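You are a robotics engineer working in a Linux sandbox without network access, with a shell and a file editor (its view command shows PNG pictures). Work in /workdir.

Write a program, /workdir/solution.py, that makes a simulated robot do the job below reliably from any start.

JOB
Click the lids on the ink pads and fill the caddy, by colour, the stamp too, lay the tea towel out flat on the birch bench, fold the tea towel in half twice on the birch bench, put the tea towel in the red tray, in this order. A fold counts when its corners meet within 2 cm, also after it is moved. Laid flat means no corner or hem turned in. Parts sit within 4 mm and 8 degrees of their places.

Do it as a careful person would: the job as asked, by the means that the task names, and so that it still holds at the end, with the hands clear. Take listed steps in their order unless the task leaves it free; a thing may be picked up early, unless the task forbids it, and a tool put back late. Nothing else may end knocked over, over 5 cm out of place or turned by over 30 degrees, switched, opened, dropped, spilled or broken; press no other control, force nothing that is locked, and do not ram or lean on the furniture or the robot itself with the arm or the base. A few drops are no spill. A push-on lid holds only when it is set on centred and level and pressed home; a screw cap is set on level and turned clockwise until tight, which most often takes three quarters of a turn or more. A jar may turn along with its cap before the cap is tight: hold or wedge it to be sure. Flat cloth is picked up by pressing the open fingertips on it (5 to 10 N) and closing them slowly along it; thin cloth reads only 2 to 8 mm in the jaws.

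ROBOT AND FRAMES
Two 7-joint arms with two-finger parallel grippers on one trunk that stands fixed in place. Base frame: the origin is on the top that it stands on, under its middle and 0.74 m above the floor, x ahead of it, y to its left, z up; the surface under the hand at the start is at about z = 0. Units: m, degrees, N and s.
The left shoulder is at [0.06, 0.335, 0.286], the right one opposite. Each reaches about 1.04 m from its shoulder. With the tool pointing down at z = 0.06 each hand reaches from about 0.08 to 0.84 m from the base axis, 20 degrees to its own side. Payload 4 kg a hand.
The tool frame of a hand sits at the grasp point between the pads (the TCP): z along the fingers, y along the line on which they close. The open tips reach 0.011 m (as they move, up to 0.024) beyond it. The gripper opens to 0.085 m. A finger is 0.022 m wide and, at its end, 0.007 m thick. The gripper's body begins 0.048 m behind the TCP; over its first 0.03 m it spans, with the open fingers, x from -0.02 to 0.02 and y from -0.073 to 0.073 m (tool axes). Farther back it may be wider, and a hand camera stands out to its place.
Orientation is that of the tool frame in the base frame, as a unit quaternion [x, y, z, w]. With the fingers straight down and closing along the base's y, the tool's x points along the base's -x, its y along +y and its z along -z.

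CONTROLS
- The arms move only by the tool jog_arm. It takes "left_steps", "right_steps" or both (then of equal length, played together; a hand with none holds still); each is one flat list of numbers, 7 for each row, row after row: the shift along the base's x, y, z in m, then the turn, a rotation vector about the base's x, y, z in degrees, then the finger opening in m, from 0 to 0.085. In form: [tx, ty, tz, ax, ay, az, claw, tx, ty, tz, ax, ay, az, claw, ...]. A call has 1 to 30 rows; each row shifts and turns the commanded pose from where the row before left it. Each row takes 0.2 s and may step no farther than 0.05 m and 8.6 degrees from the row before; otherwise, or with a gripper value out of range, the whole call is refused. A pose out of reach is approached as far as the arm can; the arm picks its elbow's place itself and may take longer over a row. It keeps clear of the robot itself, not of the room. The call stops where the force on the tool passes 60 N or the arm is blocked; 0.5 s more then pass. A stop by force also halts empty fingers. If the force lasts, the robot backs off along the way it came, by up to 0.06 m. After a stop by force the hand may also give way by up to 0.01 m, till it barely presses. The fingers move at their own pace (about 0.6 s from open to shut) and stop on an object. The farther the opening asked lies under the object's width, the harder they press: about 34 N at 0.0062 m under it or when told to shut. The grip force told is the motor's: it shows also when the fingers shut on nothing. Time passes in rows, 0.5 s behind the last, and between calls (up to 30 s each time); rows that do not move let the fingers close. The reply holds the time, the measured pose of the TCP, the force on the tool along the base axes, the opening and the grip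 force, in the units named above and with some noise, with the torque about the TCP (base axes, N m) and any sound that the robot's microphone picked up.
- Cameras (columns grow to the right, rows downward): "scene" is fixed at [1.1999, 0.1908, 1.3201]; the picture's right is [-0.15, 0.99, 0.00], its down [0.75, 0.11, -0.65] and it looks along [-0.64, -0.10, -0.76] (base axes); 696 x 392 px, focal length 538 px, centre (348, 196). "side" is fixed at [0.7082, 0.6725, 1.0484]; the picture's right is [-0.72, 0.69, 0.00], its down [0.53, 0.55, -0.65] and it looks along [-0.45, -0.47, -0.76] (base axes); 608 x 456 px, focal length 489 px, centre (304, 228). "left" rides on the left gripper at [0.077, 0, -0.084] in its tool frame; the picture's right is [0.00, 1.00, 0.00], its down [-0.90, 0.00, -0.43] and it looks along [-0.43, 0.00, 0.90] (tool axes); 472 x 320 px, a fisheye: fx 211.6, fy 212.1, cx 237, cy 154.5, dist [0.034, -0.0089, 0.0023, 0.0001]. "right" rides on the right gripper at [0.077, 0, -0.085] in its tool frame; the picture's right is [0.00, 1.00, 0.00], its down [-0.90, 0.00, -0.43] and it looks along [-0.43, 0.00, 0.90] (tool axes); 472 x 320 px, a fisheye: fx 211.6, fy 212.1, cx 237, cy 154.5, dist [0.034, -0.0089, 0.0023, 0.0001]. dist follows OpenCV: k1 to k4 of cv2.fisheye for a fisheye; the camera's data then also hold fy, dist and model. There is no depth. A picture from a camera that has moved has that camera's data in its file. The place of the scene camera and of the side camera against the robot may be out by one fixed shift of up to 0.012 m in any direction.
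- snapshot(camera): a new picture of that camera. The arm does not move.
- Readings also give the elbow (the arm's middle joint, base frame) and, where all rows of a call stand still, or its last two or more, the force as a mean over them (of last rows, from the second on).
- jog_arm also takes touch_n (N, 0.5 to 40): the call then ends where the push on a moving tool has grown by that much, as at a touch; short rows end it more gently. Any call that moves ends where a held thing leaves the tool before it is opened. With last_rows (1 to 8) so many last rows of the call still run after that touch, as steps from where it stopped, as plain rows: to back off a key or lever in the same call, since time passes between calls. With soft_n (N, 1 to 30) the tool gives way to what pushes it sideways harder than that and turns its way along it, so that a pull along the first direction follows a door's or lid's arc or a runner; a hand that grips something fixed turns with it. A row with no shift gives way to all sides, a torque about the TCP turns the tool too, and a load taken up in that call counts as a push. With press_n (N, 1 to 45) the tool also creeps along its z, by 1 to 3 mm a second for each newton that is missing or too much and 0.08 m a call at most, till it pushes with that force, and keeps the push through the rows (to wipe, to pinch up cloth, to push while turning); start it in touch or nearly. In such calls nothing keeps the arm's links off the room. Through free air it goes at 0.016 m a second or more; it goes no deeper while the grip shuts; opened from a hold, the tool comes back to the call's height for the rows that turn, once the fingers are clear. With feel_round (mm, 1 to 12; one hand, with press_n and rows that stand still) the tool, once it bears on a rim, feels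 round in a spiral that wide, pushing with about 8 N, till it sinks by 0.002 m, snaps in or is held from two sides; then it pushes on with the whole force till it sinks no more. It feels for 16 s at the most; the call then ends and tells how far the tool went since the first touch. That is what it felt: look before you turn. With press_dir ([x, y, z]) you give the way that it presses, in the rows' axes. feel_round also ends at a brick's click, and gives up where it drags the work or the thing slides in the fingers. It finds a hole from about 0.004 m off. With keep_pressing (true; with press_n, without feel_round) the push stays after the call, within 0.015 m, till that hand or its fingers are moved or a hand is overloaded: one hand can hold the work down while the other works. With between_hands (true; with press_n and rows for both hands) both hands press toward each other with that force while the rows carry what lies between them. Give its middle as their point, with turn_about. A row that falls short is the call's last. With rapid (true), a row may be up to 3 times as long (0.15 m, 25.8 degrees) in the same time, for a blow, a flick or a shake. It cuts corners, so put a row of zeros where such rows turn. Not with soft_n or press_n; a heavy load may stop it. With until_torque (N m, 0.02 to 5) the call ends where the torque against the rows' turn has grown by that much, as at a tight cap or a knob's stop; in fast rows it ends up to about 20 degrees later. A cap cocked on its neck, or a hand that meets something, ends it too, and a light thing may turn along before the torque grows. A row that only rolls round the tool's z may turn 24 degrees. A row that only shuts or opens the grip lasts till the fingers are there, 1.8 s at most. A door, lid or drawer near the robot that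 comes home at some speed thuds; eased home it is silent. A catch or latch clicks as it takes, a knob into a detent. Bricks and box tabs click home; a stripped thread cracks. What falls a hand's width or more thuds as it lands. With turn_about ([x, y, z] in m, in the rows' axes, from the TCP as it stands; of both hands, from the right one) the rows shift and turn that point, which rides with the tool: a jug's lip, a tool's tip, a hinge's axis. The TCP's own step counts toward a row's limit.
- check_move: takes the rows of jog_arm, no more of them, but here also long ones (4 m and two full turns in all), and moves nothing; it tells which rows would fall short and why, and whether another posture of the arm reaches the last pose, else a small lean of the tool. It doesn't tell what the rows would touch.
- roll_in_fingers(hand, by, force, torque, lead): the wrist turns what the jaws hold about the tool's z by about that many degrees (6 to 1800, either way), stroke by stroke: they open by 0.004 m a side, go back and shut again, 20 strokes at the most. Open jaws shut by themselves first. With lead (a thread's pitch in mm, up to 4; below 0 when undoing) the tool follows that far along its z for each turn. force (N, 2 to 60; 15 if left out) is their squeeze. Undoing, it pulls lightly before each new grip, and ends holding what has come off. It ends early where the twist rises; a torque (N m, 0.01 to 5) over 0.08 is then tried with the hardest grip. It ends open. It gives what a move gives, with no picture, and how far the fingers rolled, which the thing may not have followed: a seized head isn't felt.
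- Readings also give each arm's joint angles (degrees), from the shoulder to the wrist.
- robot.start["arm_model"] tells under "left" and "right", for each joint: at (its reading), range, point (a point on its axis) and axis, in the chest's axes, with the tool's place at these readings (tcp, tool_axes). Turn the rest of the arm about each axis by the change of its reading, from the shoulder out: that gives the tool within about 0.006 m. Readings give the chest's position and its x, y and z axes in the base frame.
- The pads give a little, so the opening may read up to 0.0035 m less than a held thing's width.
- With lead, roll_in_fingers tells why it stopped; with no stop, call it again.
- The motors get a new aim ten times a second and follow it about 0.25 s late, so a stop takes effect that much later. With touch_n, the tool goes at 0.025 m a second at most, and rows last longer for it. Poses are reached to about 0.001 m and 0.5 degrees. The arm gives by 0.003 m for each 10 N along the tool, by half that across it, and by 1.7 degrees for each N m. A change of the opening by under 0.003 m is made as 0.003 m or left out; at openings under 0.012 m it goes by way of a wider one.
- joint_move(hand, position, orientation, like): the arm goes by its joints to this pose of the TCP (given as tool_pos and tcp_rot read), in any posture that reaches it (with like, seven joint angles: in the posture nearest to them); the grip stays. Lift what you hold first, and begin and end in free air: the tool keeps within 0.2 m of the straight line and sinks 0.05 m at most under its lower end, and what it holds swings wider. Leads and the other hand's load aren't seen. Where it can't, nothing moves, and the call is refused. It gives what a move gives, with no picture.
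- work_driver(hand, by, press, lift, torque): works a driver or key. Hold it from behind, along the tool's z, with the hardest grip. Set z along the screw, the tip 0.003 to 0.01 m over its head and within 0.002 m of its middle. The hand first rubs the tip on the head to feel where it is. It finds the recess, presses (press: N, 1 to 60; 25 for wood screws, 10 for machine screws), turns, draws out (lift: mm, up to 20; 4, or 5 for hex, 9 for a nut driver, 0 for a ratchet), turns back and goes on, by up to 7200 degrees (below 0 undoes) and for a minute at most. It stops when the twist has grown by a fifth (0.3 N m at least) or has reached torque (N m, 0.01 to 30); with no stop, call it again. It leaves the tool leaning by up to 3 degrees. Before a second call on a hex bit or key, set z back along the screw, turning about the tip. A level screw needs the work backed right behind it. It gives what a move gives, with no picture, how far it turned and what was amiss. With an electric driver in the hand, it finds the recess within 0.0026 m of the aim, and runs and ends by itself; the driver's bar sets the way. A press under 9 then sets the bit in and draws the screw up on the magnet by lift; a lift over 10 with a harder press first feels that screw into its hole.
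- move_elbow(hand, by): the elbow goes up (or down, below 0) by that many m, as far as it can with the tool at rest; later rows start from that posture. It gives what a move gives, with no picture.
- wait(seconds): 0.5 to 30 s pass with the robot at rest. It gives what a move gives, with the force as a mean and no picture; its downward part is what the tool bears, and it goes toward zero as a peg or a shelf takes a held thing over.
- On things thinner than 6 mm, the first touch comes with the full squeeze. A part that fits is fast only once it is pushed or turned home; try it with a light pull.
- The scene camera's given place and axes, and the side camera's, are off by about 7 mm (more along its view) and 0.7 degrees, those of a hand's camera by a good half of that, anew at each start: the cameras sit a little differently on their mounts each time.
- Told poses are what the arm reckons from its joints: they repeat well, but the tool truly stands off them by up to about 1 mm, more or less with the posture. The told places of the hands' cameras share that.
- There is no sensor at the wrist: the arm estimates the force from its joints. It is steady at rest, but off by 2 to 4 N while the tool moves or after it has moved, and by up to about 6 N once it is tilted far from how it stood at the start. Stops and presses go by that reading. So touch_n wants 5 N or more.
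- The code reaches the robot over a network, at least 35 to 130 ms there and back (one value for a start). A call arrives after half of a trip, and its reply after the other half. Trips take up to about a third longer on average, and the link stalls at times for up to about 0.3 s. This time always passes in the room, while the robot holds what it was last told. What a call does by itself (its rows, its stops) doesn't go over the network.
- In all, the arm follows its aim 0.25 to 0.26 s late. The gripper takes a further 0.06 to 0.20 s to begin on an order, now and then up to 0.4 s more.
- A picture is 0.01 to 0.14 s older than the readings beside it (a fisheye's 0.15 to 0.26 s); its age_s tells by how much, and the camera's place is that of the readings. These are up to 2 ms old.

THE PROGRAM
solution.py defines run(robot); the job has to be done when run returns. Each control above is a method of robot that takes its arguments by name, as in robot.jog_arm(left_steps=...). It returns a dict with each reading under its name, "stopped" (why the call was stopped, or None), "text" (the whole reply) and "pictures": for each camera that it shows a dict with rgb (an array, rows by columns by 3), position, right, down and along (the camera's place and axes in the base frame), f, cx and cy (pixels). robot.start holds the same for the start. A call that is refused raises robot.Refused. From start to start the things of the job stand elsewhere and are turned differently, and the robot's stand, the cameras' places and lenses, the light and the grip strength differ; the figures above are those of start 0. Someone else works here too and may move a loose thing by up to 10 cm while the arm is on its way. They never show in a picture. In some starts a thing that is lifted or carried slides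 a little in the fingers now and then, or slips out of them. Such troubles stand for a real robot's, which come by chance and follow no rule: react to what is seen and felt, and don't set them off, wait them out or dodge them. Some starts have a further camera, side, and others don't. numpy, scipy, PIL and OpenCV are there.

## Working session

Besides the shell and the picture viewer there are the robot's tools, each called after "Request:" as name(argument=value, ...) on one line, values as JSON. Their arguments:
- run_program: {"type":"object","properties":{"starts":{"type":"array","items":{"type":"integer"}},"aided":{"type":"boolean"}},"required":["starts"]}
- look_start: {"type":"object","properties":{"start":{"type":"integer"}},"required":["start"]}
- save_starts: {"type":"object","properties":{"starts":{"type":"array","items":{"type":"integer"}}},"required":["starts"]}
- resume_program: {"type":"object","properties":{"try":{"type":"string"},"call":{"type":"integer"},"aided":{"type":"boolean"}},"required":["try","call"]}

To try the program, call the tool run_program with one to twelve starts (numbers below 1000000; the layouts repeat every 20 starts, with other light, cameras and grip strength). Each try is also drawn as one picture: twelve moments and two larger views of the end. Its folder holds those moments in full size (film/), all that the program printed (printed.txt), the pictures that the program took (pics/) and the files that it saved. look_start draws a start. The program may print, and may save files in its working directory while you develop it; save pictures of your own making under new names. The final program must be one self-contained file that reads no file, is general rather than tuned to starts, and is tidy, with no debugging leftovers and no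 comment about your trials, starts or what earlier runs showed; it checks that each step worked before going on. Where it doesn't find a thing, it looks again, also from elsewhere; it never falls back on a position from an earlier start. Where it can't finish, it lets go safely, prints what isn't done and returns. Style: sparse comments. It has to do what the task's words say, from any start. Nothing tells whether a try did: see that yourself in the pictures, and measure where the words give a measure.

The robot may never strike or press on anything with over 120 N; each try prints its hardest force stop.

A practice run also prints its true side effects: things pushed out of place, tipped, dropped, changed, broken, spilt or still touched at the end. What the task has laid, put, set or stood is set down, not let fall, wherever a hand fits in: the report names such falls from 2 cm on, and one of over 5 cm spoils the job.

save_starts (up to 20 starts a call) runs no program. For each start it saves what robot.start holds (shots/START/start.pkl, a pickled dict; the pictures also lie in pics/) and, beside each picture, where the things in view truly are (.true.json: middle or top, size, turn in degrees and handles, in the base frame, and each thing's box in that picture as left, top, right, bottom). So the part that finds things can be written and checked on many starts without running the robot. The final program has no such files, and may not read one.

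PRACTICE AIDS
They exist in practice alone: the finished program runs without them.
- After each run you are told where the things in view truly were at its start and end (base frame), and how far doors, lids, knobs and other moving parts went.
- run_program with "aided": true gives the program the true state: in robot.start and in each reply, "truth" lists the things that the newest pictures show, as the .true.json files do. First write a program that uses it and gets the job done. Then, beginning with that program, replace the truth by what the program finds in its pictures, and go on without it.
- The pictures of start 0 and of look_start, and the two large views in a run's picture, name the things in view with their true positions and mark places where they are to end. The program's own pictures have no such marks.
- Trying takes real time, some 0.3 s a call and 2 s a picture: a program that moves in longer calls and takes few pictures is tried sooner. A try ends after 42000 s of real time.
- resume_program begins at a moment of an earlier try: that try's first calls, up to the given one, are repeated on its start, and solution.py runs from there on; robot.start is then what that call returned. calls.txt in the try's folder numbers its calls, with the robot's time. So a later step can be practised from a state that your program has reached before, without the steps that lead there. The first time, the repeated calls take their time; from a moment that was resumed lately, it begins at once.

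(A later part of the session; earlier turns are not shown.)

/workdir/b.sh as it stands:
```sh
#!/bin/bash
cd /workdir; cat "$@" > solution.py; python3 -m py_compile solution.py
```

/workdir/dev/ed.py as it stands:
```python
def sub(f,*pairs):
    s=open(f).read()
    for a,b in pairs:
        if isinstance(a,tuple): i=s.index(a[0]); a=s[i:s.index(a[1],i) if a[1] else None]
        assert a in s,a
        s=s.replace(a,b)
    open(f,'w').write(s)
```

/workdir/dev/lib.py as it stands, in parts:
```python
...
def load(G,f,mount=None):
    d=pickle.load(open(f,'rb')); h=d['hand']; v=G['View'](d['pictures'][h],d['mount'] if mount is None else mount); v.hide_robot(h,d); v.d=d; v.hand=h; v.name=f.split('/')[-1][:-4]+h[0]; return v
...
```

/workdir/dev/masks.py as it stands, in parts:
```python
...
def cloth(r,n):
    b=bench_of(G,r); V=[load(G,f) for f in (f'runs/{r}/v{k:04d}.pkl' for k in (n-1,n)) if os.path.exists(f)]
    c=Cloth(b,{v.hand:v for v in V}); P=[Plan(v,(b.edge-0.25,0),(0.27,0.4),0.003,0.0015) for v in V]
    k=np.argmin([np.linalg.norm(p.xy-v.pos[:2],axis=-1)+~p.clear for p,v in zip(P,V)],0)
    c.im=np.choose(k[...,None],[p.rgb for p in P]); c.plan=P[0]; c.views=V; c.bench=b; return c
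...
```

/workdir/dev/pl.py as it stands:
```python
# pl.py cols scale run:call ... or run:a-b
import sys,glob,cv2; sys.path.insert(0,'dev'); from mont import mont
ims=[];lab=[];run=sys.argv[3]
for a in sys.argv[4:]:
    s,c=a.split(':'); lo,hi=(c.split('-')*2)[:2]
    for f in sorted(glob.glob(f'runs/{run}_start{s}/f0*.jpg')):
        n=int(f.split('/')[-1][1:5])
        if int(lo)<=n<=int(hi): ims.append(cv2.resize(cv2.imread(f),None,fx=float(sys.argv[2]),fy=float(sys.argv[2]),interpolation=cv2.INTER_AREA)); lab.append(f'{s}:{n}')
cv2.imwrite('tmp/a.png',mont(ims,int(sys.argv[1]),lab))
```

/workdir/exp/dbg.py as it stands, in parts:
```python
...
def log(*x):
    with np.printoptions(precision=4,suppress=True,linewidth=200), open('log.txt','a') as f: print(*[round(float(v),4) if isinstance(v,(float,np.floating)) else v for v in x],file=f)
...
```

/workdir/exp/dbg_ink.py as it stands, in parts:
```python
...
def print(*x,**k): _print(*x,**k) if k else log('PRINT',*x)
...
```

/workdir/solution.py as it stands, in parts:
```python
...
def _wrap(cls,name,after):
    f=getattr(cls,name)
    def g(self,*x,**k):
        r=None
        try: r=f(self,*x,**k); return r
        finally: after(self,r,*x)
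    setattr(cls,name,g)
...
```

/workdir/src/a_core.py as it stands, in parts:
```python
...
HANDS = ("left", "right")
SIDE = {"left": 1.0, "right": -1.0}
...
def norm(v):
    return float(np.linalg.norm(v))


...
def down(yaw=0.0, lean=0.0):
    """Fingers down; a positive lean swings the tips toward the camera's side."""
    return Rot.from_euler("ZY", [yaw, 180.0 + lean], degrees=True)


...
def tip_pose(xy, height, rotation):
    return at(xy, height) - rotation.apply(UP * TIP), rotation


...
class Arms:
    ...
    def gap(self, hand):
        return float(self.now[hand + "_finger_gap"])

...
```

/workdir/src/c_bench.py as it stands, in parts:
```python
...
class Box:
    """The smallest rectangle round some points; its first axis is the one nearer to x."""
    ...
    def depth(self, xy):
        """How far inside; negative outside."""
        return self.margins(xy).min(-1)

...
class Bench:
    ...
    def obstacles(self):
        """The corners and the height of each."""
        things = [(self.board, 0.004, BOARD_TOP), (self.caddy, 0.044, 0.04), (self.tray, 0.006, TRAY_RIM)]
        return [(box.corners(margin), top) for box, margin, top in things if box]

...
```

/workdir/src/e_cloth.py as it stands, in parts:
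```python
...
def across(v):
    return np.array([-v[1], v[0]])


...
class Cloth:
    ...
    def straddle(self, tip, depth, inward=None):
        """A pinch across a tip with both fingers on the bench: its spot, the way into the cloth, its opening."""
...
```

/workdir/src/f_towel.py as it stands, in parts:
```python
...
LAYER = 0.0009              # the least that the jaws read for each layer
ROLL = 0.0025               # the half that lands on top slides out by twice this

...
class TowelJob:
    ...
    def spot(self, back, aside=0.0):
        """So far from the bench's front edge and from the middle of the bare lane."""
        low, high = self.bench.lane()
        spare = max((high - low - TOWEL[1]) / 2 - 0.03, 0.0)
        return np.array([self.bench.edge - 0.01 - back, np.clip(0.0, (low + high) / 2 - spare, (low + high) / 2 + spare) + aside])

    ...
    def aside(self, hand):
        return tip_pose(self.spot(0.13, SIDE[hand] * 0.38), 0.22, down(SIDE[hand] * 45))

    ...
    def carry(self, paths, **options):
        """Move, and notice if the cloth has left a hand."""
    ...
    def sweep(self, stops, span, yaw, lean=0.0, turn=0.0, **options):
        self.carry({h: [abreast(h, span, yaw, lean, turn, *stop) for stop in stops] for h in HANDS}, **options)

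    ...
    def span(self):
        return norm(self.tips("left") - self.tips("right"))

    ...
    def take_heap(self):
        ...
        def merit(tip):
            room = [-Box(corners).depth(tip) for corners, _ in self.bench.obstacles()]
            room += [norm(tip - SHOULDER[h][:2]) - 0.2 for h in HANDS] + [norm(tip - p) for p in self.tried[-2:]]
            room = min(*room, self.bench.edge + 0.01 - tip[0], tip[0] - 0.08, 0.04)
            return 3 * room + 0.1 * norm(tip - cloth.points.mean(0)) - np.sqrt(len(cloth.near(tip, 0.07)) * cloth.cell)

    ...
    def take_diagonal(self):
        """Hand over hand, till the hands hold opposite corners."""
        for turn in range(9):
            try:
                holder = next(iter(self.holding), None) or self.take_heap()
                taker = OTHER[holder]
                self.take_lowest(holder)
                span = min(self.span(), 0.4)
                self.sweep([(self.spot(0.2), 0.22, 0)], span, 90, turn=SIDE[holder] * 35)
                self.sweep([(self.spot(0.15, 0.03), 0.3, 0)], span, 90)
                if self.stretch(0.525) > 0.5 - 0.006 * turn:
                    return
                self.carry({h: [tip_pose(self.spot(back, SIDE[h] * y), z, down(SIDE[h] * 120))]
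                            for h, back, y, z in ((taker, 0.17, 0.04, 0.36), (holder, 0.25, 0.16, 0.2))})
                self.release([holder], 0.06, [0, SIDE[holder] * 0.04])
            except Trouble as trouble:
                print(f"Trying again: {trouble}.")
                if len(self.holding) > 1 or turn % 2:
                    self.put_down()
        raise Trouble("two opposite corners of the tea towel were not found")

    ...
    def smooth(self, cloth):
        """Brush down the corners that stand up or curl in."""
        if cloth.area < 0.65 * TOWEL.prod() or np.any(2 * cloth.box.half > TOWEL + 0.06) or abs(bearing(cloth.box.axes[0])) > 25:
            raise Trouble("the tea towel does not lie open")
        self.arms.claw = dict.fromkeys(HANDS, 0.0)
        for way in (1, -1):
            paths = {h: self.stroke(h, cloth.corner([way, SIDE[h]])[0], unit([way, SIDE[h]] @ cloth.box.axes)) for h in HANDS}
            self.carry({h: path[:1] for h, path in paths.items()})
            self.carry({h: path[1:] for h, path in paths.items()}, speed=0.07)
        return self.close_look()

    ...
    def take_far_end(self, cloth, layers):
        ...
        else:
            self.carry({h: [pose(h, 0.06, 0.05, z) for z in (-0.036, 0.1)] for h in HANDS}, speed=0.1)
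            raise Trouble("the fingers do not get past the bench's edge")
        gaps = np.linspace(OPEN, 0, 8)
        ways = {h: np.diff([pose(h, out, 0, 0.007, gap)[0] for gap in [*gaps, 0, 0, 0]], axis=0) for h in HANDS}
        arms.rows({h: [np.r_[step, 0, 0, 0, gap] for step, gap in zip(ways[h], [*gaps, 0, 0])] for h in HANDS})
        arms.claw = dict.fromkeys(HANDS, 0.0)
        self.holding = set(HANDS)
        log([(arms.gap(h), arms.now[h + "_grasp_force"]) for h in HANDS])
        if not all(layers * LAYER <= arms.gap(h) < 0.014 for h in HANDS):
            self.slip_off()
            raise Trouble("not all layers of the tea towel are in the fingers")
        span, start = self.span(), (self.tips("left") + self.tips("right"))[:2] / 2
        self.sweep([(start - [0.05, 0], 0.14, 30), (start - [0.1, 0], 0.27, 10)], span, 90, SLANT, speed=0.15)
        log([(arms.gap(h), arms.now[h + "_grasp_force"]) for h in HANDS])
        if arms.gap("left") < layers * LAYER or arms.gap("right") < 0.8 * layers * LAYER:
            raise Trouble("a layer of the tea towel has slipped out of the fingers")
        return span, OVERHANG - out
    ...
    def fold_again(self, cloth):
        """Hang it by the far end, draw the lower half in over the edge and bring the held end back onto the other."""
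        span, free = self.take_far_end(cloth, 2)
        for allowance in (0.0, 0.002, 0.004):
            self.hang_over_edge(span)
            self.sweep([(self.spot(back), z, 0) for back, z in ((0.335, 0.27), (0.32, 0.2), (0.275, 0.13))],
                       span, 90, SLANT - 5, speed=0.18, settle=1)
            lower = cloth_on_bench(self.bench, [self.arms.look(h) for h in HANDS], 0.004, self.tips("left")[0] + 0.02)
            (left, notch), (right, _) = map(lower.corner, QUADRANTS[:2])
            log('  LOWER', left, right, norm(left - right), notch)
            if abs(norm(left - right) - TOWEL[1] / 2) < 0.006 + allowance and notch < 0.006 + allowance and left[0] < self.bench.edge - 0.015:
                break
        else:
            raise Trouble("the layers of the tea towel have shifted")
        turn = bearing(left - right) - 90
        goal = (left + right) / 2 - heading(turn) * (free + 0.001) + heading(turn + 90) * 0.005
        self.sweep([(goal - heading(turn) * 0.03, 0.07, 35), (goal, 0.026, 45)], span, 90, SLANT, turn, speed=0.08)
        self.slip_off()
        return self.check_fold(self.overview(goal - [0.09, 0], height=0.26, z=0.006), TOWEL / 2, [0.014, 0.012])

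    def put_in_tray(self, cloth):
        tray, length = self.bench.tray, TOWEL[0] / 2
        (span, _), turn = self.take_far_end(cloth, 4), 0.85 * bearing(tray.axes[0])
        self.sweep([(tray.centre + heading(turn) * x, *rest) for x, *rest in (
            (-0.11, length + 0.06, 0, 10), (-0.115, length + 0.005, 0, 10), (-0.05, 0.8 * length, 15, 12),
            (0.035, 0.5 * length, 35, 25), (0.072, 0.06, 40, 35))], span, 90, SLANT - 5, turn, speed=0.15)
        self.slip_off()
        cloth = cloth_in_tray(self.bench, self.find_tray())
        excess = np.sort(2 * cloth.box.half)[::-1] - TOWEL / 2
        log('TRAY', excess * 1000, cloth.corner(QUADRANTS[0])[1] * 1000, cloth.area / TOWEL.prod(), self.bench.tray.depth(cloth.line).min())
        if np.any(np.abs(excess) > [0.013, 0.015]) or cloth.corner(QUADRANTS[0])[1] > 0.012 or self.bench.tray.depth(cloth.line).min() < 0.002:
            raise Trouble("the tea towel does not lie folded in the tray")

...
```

```bash
cd /workdir && cat > dev/moved.py <<'E'
import sys,glob,pickle,numpy as np
for d in sorted(glob.glob('runs/'+sys.argv[1])):
    last={};out=[]
    for f in sorted(glob.glob(d+'/v*.pkl')):
        for t in pickle.load(open(f,'rb')).get('truth',[]):
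            if t['name'] in('red tray','ink caddy','ink board'):
                c=np.array(t['centre'])[:2]
                if t['name'] in last and np.linalg.norm(c-last[t['name']][0])>0.0015: out.append((t['name'],last[t['name']][1],f[-8:-4],np.round((c-last[t['name']][0])*1000).tolist()))
                last[t['name']]=c,f[-8:-4]
    print(d,out)
E
python3 dev/moved.py '06[03]_*'; grep -n -A14 'RISE 0.00[78]' runs/063_start57/log.txt | cut -c1-200 | tail -16; grep -n -B12 -A8 'stretch 0.161' runs/063_start56/log.txt | cut -c1-250
```

```text
runs/060_start40 []
runs/060_start41 []
runs/060_start42 []
runs/060_start43 []
runs/060_start44 []
runs/060_start45 [('ink caddy', '0250', '0258', [2.0, 0.0])]
runs/060_start46 []
runs/060_start47 []
runs/060_start48 []
runs/060_start49 [('ink caddy', '0254', '0263', [-2.0, -1.0])]
runs/063_start50 []
runs/063_start51 []
runs/063_start52 []
runs/063_start53 []
runs/063_start54 []
runs/063_start55 []
runs/063_start56 [('ink caddy', '0185', '0194', [-4.0, 1.0])]
runs/063_start57 [('red tray', '0205', '0214', [-8.0, -7.0])]
runs/063_start58 []
runs/063_start59 []
138:  RISE 0.0077
139-slid c 351 t 631.1 [[583, 88, -8], [585, 82, -8], [589, 87, -7], [589, 90, 0]] 0.27 0.02
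140-   miss 352 left [0.0, 2.0, -5.0] [ 3.  -1.  -1.3]
141-   miss 352 right [1.0, -2.0, -4.0] [ 2.4 -1.   1.8]
142-   miss 353 left [1.0, 2.0, -4.0] [ 3.6 -1.1 -1.3]
143-[(0.0045, 40.1), (0.0051, 8.2)]
144-[(0.0039, 39.8), (0.0048, 6.1)]
145-   miss 358 left [-0.0, 1.0, -4.0] [ 0.7 -0.4 -0.1]
146- see c 364 t 668.7 [[455, 398, 5], [458, 394, 7], [462, 394, 10], [457, 397, 15]] 0.26 0.022
147-TRAY [7.3207 5.0982] 2.1507 0.2605 0.0161
148-SURVEY 373 680.9  robpg 
149-INKDONE 373 680.9 snaps 4 rt 1313
150-PRINT The caddy is filled and the tea towel lies folded in the tray.
162- see c 446 t 837.8 [[286, 19, 1], [262, 27, 30], [252, -1, 31], [194, -43, 28]] 0.18 0.065
163- see c 448 t 839.3 [[286, 19, 1], [262, 27, 30], [252, -1, 31], [194, -43, 28]] 0.18 0.065
164-PRINT Trying again: the tea towel's lowest tip does not show.
165- see c 452 t 851.8 [[123, 72, 5], [121, 144, 24], [144, 127, 5], [148, 139, 25]] 0.11 0.185
166- see c 456 t 865.5 [[290, 50, 1], [276, 41, 26], [268, 10, 42], [219, -16, 26]] 0.19 0.065
167- see c 458 t 867.0 [[290, 50, 1], [276, 41, 26], [268, 10, 42], [219, -16, 26]] 0.19 0.065
168- pinch c 462 [('r', [288.0, -6.0], -38, 85, 0.0058)]
169-   miss 463 left [-6.0, -6.0, -1.0] [-13.6  -7.    2.9]
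170-   miss 463 right [4.0, 0.0, -3.0] [15.4  7.  -5.3]
171- elbow 464 l 0.023 [0.04 0.19 0.68] [0.11 0.26 0.7 ] 2.6
172-   miss 465 left [-7.0, -3.0, -1.0] [-15.1   0.1   1.1]
173-   miss 465 right [5.0, -4.0, -4.0] [14.2  0.4 -3.5]
174: stretch 0.1617 [0.0035, 0.0051] [-1.4 -0.4 -0.1]
175-   miss 467 right [-6.0, 7.0, -7.0] [ -2.5  13.6 -14.4]
176-   miss 467 left [5.0, -8.0, 8.0] [  5.6 -12.7  13.2]
177-   !! 468 890.3 jog_arm ["left hand out of reach, approached as far as the arm can: row 1 (row 1: the arm can't take that pose from this posture; short by 0.0 m and 4.0 degrees)"]
178-   miss 468 left [8.0, -12.0, 13.0] [-1.  0.  1.]
179-   miss 469 left [-8.0, 13.0, -12.0] [-1.3  0.7 -0.9]
180- see c 473 t 903.4 [[139, -113, 108], [180, -84, 72], [339, 25, 1], [364, 82, 1]] 0.25 0.186
181- pinch c 477 [('l', [416.0, -39.0], 3, 78, 0.0019)]
182- stretch 0.4076 [0.0019, 0.0035] [-1.  -2.5 -0.1]
```

```bash
cd /workdir && grep -n -A10 'INKDONE 196' runs/063_start57/log.txt | cut -c1-200; python3 dev/pl.py 3 0.9 063 57:200-216; grep -h -m1 'mount' runs/063_start57/log.txt | cut -c150-400
```

```text
67:INKDONE 196 292.3 snaps 4 rt 292
68-EDGE 0.5637 tray [0.3471 0.3319] [0.1409 0.1159]
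69- see c 205 t 306.2 [[428, 180, 1], [347, 114, 1], [226, 146, 1], [360, 25, 1]] 0.21 0.06
70-   miss 208 left [2.0, 1.0, 8.0] [-1.2  3.8 17.4]
71- pinch c 210 [('l', [452.0, 144.0], 164, 85, 0.0021)]
72- see c 214 t 329.5 [[142, 119, 130], [239, 68, 16], [355, 3, 1], [288, 5, 28]] 0.21 0.188
73- pinch c 219 [('r', [337.0, -5.0], -2, 62, 0.0027)]
74- stretch 0.4017 [0.0021, 0.0027] [ 0.1 -1.4 -1.3]
75- see c 229 t 367.1 [[417, 115, 5], [313, -50, 1], [112, -123, 170], [254, -47, 1]] 0.31 0.188
76-   miss 233 left [1.0, 1.0, -4.0] [ 0.7 -1.3  0.1]
77- pinch c 233 [('l', [421.0, 78.0], 28, 79, 0.0033)]
 [0.105 0.108] edge 0.572 tray (array([0.3471, 0.3319]), array([0.1409, 0.1159])) {'left': array([0.202 , 0.2868], dtype=float32), 'right': array([0.188 , 0.2923], dtype=float32)}
```

View /workdir/tmp/a.png

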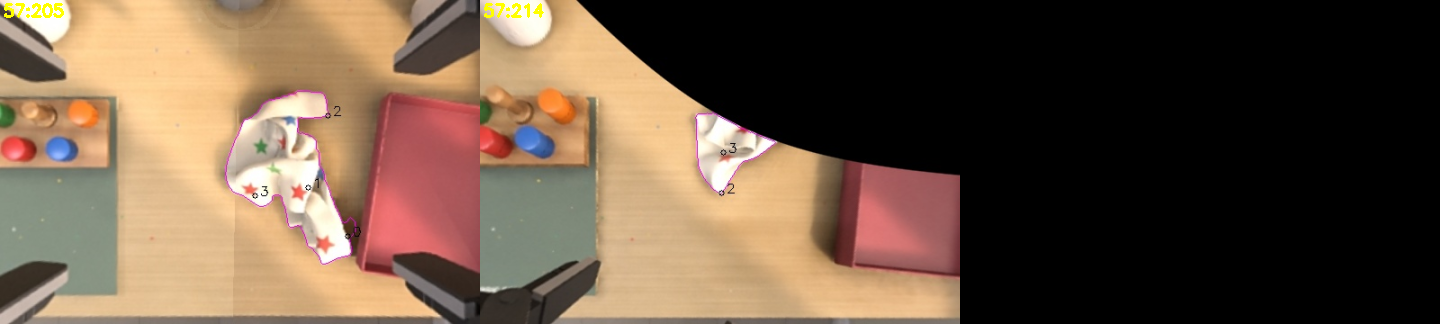

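```bash
cd /workdir && cp src/f_towel.py exp/f_towel_063.py && python3 - <<'E'
import sys; sys.path.insert(0,'dev')
from ed import sub
sub('src/f_towel.py',
("""            room = [-Box(corners).depth(tip) for corners, _ in self.bench.obstacles()]
""","""            spot, inward, opening = cloth.straddle(tip, 0.022)
            fingers = spot + np.outer([-0.5, 0.5], across(inward)) * opening
            room = [0.01 - Box(corners).depth(fingers).max() for corners, _ in self.bench.obstacles()]
"""),
("""                self.sweep([(self.spot(0.2), 0.22, 0)], span, 90, turn=SIDE[holder] * 35)
                self.sweep([(self.spot(0.15, 0.03), 0.3, 0)], span, 90)
""","""                lean = 35 * (span < ELBOW_ROOM + 0.04)
                self.sweep([(self.spot(0.2), 0.22, 0)], span, 90, lean, SIDE[holder] * 35)
                self.sweep([(self.spot(0.15, 0.03), 0.3, 0)], span, 90, lean)
""".replace('ELBOW_ROOM','APART')),
("""                self.carry({h: [tip_pose(self.spot(back, SIDE[h] * y), z, down(SIDE[h] * 120))]
                            for h, back, y, z in ((taker, 0.17, 0.04, 0.36), (holder, 0.25, 0.16, 0.2))})
""","""                if self.span() > 0.28:
                    self.carry({h: [tip_pose(self.spot(back, SIDE[h] * y), z, down(SIDE[h] * 120))]
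                                for h, back, y, z in ((taker, 0.17, 0.04, 0.36), (holder, 0.25, 0.16, 0.2))})
"""),
("""            self.carry({h: path[:1] for h, path in paths.items()})
            self.carry({h: path[1:] for h, path in paths.items()}, speed=0.07)
""","""            if paths["left"][1][0][1] - paths["right"][1][0][1] > APART:
                self.carry({h: path[:1] for h, path in paths.items()})
                self.carry({h: path[1:] for h, path in paths.items()}, speed=0.07)
"""),
("ROLL = 0.0025 ","APART = 0.21                # upright hands any nearer meet with their cameras\nROLL = 0.0025 "),
("""        log([(arms.gap(h), arms.now[h + "_grasp_force"]) for h in HANDS])
""",""),
("""            log('  LOWER', left, right, norm(left - right), notch)
""",""),
(("        log('TRAY'","        if np.any(np.abs(excess)"),""),
)
E
grep -n 'log(' src/*.py | grep -v 'np.log'; cat exp/dbg_towel.py; grep -h -A1 '  tips' runs/06[03]_*/log.txt | grep -c see
```

```text
def towel(a,tag):
    t=truth(a,'tea towel')
    log(tag,'c',_C[0],'t',a.now['clock'],*([(np.array(t[0]['own_corners'])*1000).round().astype(int).tolist(),t[0].get('lies_open'),t[0].get('top_z')] if t else []))
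_cloth_in=cloth_in; _PL=[]
def cloth_in(plan,*x):
    _PL.append(plan); return _cloth_in(plan,*x)
def _drawn(s,bench,views):
    P=_PL[-len(views):]; del _PL[:]
    k=np.argmin([np.linalg.norm(p.xy-v.pos[:2],axis=-1)+~p.clear for p,v in zip(P,views)],0)
    im=np.ascontiguousarray(np.choose(k[...,None],[p.rgb for p in P]).astype(np.uint8)[...,::-1])
    if getattr(s,'mask',None) is not None: cv2.drawContours(im,cv2.findContours(np.uint8(s.mask),0,1)[0],-1,(255,0,255))
    for t in truth(bench.arms,'tea towel'):
        for i,c in enumerate(t['own_corners']):
            u=tuple(int(q) for q in ((np.array(c[:2])-P[0].origin)/P[0].step)[::-1]); cv2.circle(im,u,3,(0,0,0)); cv2.putText(im,str(i),(u[0]+5,u[1]),0,0.5,(0,0,0))
    cv2.imwrite('f%04d_plan.jpg'%_C[0],im); towel(bench.arms,' see')
_cob=cloth_on_bench; _cit=cloth_in_tray
def cloth_on_bench(b,v,*x):
    s=None
    try: s=_cob(b,v,*x); return s
    finally: _drawn(s,b,v)
def cloth_in_tray(b,v):
    s=_cit(b,v); _PL.append(Plan(v,b.tray.centre,0.2,0.01,0.0015)); _drawn(s,b,[v]); return s
_wrap(TowelJob,'corner_height',lambda s,r,c:log('  RISE',r))
def scene(a,tag):
    v=a.call('snapshot',camera='scene')['pictures']['scene']; cv2.imwrite('f%04d_%s.jpg'%(_C[0],tag),v['rgb'][-360:,80:613,::-1]); towel(a,' '+tag)
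_wrap(TowelJob,'pinch',lambda s,r,g,*x:log(' pinch c',_C[0],[(h[0],np.round(p*1000).tolist(),round(yaw_and_tilt(q)[0]),round(o*1000),s.arms.gap(h)) for h,(p,q,o) in g.items()]))
_wrap(TowelJob,'stretch',lambda s,r,m:(log(' stretch',r,[s.arms.gap(h) for h in HANDS],s.arms.force('left')),))
def wrist(a,tag,hands=HANDS):
    cv2.imwrite('f%04d_%s.jpg'%(_C[0]+1,tag),np.uint8(np.hstack([a.look(h).rgb[:,106:366,::-1] for h in hands])))
def report(c):
    try: log('SHAPE area %.3f'%(c.area/TOWEL.prod()),np.round(c.box.half*2000),[(np.round(p*1000).tolist(),round(m*1000)) for p,m in map(c.corner,QUADRANTS)])
    except Trouble as e: log('SHAPE',e)
    return c
_rel=TowelJob.release
def _release(s,hands,*x):
    if len(hands)==2: log('   tips',[np.round(s.tips(h)*1000).tolist() for h in HANDS])
    _rel(s,hands,*x)
TowelJob.release=_release
def begin(robot):
    a=Arms(robot); b=Bench(a); i=InkJob(a,b); i.calibrate(); i.find_wells(); state(a,b); return a,b,TowelJob(a,b)
def state(a,b):
    log('STATE',repr(dict(mount={h:m.tolist() for h,m in a.mount.items()},wood={h:m.tolist() for h,m in b.wood.items()},edge=float(b.edge),**{k:getattr(b,k).corners().tolist() for k in('board','caddy','tray')})))
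_cf=TowelJob.check_fold
def _check_fold(s,c,size,al):
    report(c)
    try: log('  SIDES',np.round((c.shape()[0]-np.repeat(size,2))*1000,1),round(c.shape()[1]*1000,1),round(c.area/size.prod(),3))
    except Trouble: pass
    return _cf(s,c,size,al)
TowelJob.check_fold=_check_fold
_wrap(TowelJob,'find_edge',lambda s,r:log('EDGE',s.bench.edge,'tray',s.bench.tray.centre,s.bench.tray.half))

_so=TowelJob.slide_out
def _slide_out(s,c):
    r=_so(s,c); s.arms.call('snapshot',camera='scene'); towel(s.arms,'slid'); return r
TowelJob.slide_out=_slide_out
_sl=TowelJob.slip_off
def _slip_off(s):
    if s.tips('left')[0]>s.bench.edge: wrist(s.arms,'badgrip')
    _sl(s)
TowelJob.slip_off=_slip_off
35
```

```bash
cd /workdir && python3 - <<'E'
import sys; sys.path.insert(0,'dev')
from ed import sub
sub('src/f_towel.py',
("""            if paths["left"][1][0][1] - paths["right"][1][0][1] > APART:
                self.carry({h: path[:1] for h, path in paths.items()})
                self.carry({h: path[1:] for h, path in paths.items()}, speed=0.07)
""","""            together = (paths["left"][1][0] - paths["right"][1][0])[1] > APART
            for hands in [HANDS] if together else [["left"], ["right"]]:
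                self.carry({h: [paths[h][0] if h in hands else self.aside(h)] for h in HANDS})
                self.carry({h: paths[h][1:] for h in hands}, speed=0.07)
"""))
E
cat >> exp/dbg_towel.py <<'E'
_wrap(TowelJob,'take_far_end',lambda s,r,*x:log([(s.arms.gap(h),s.arms.now[h+'_grasp_force']) for h in HANDS]))
E
./b.sh src/*.py && python3 -m pyflakes solution.py 2>&1 | head; grep -n 'truth\|open(\|pickle\|imwrite' solution.py | head; awk 'length>135' solution.py | wc -l; wc -l solution.py; cp solution.py exp/final_064.py
```

```text
python3.13: No module named pyflakes
6
1737 solution.py
```

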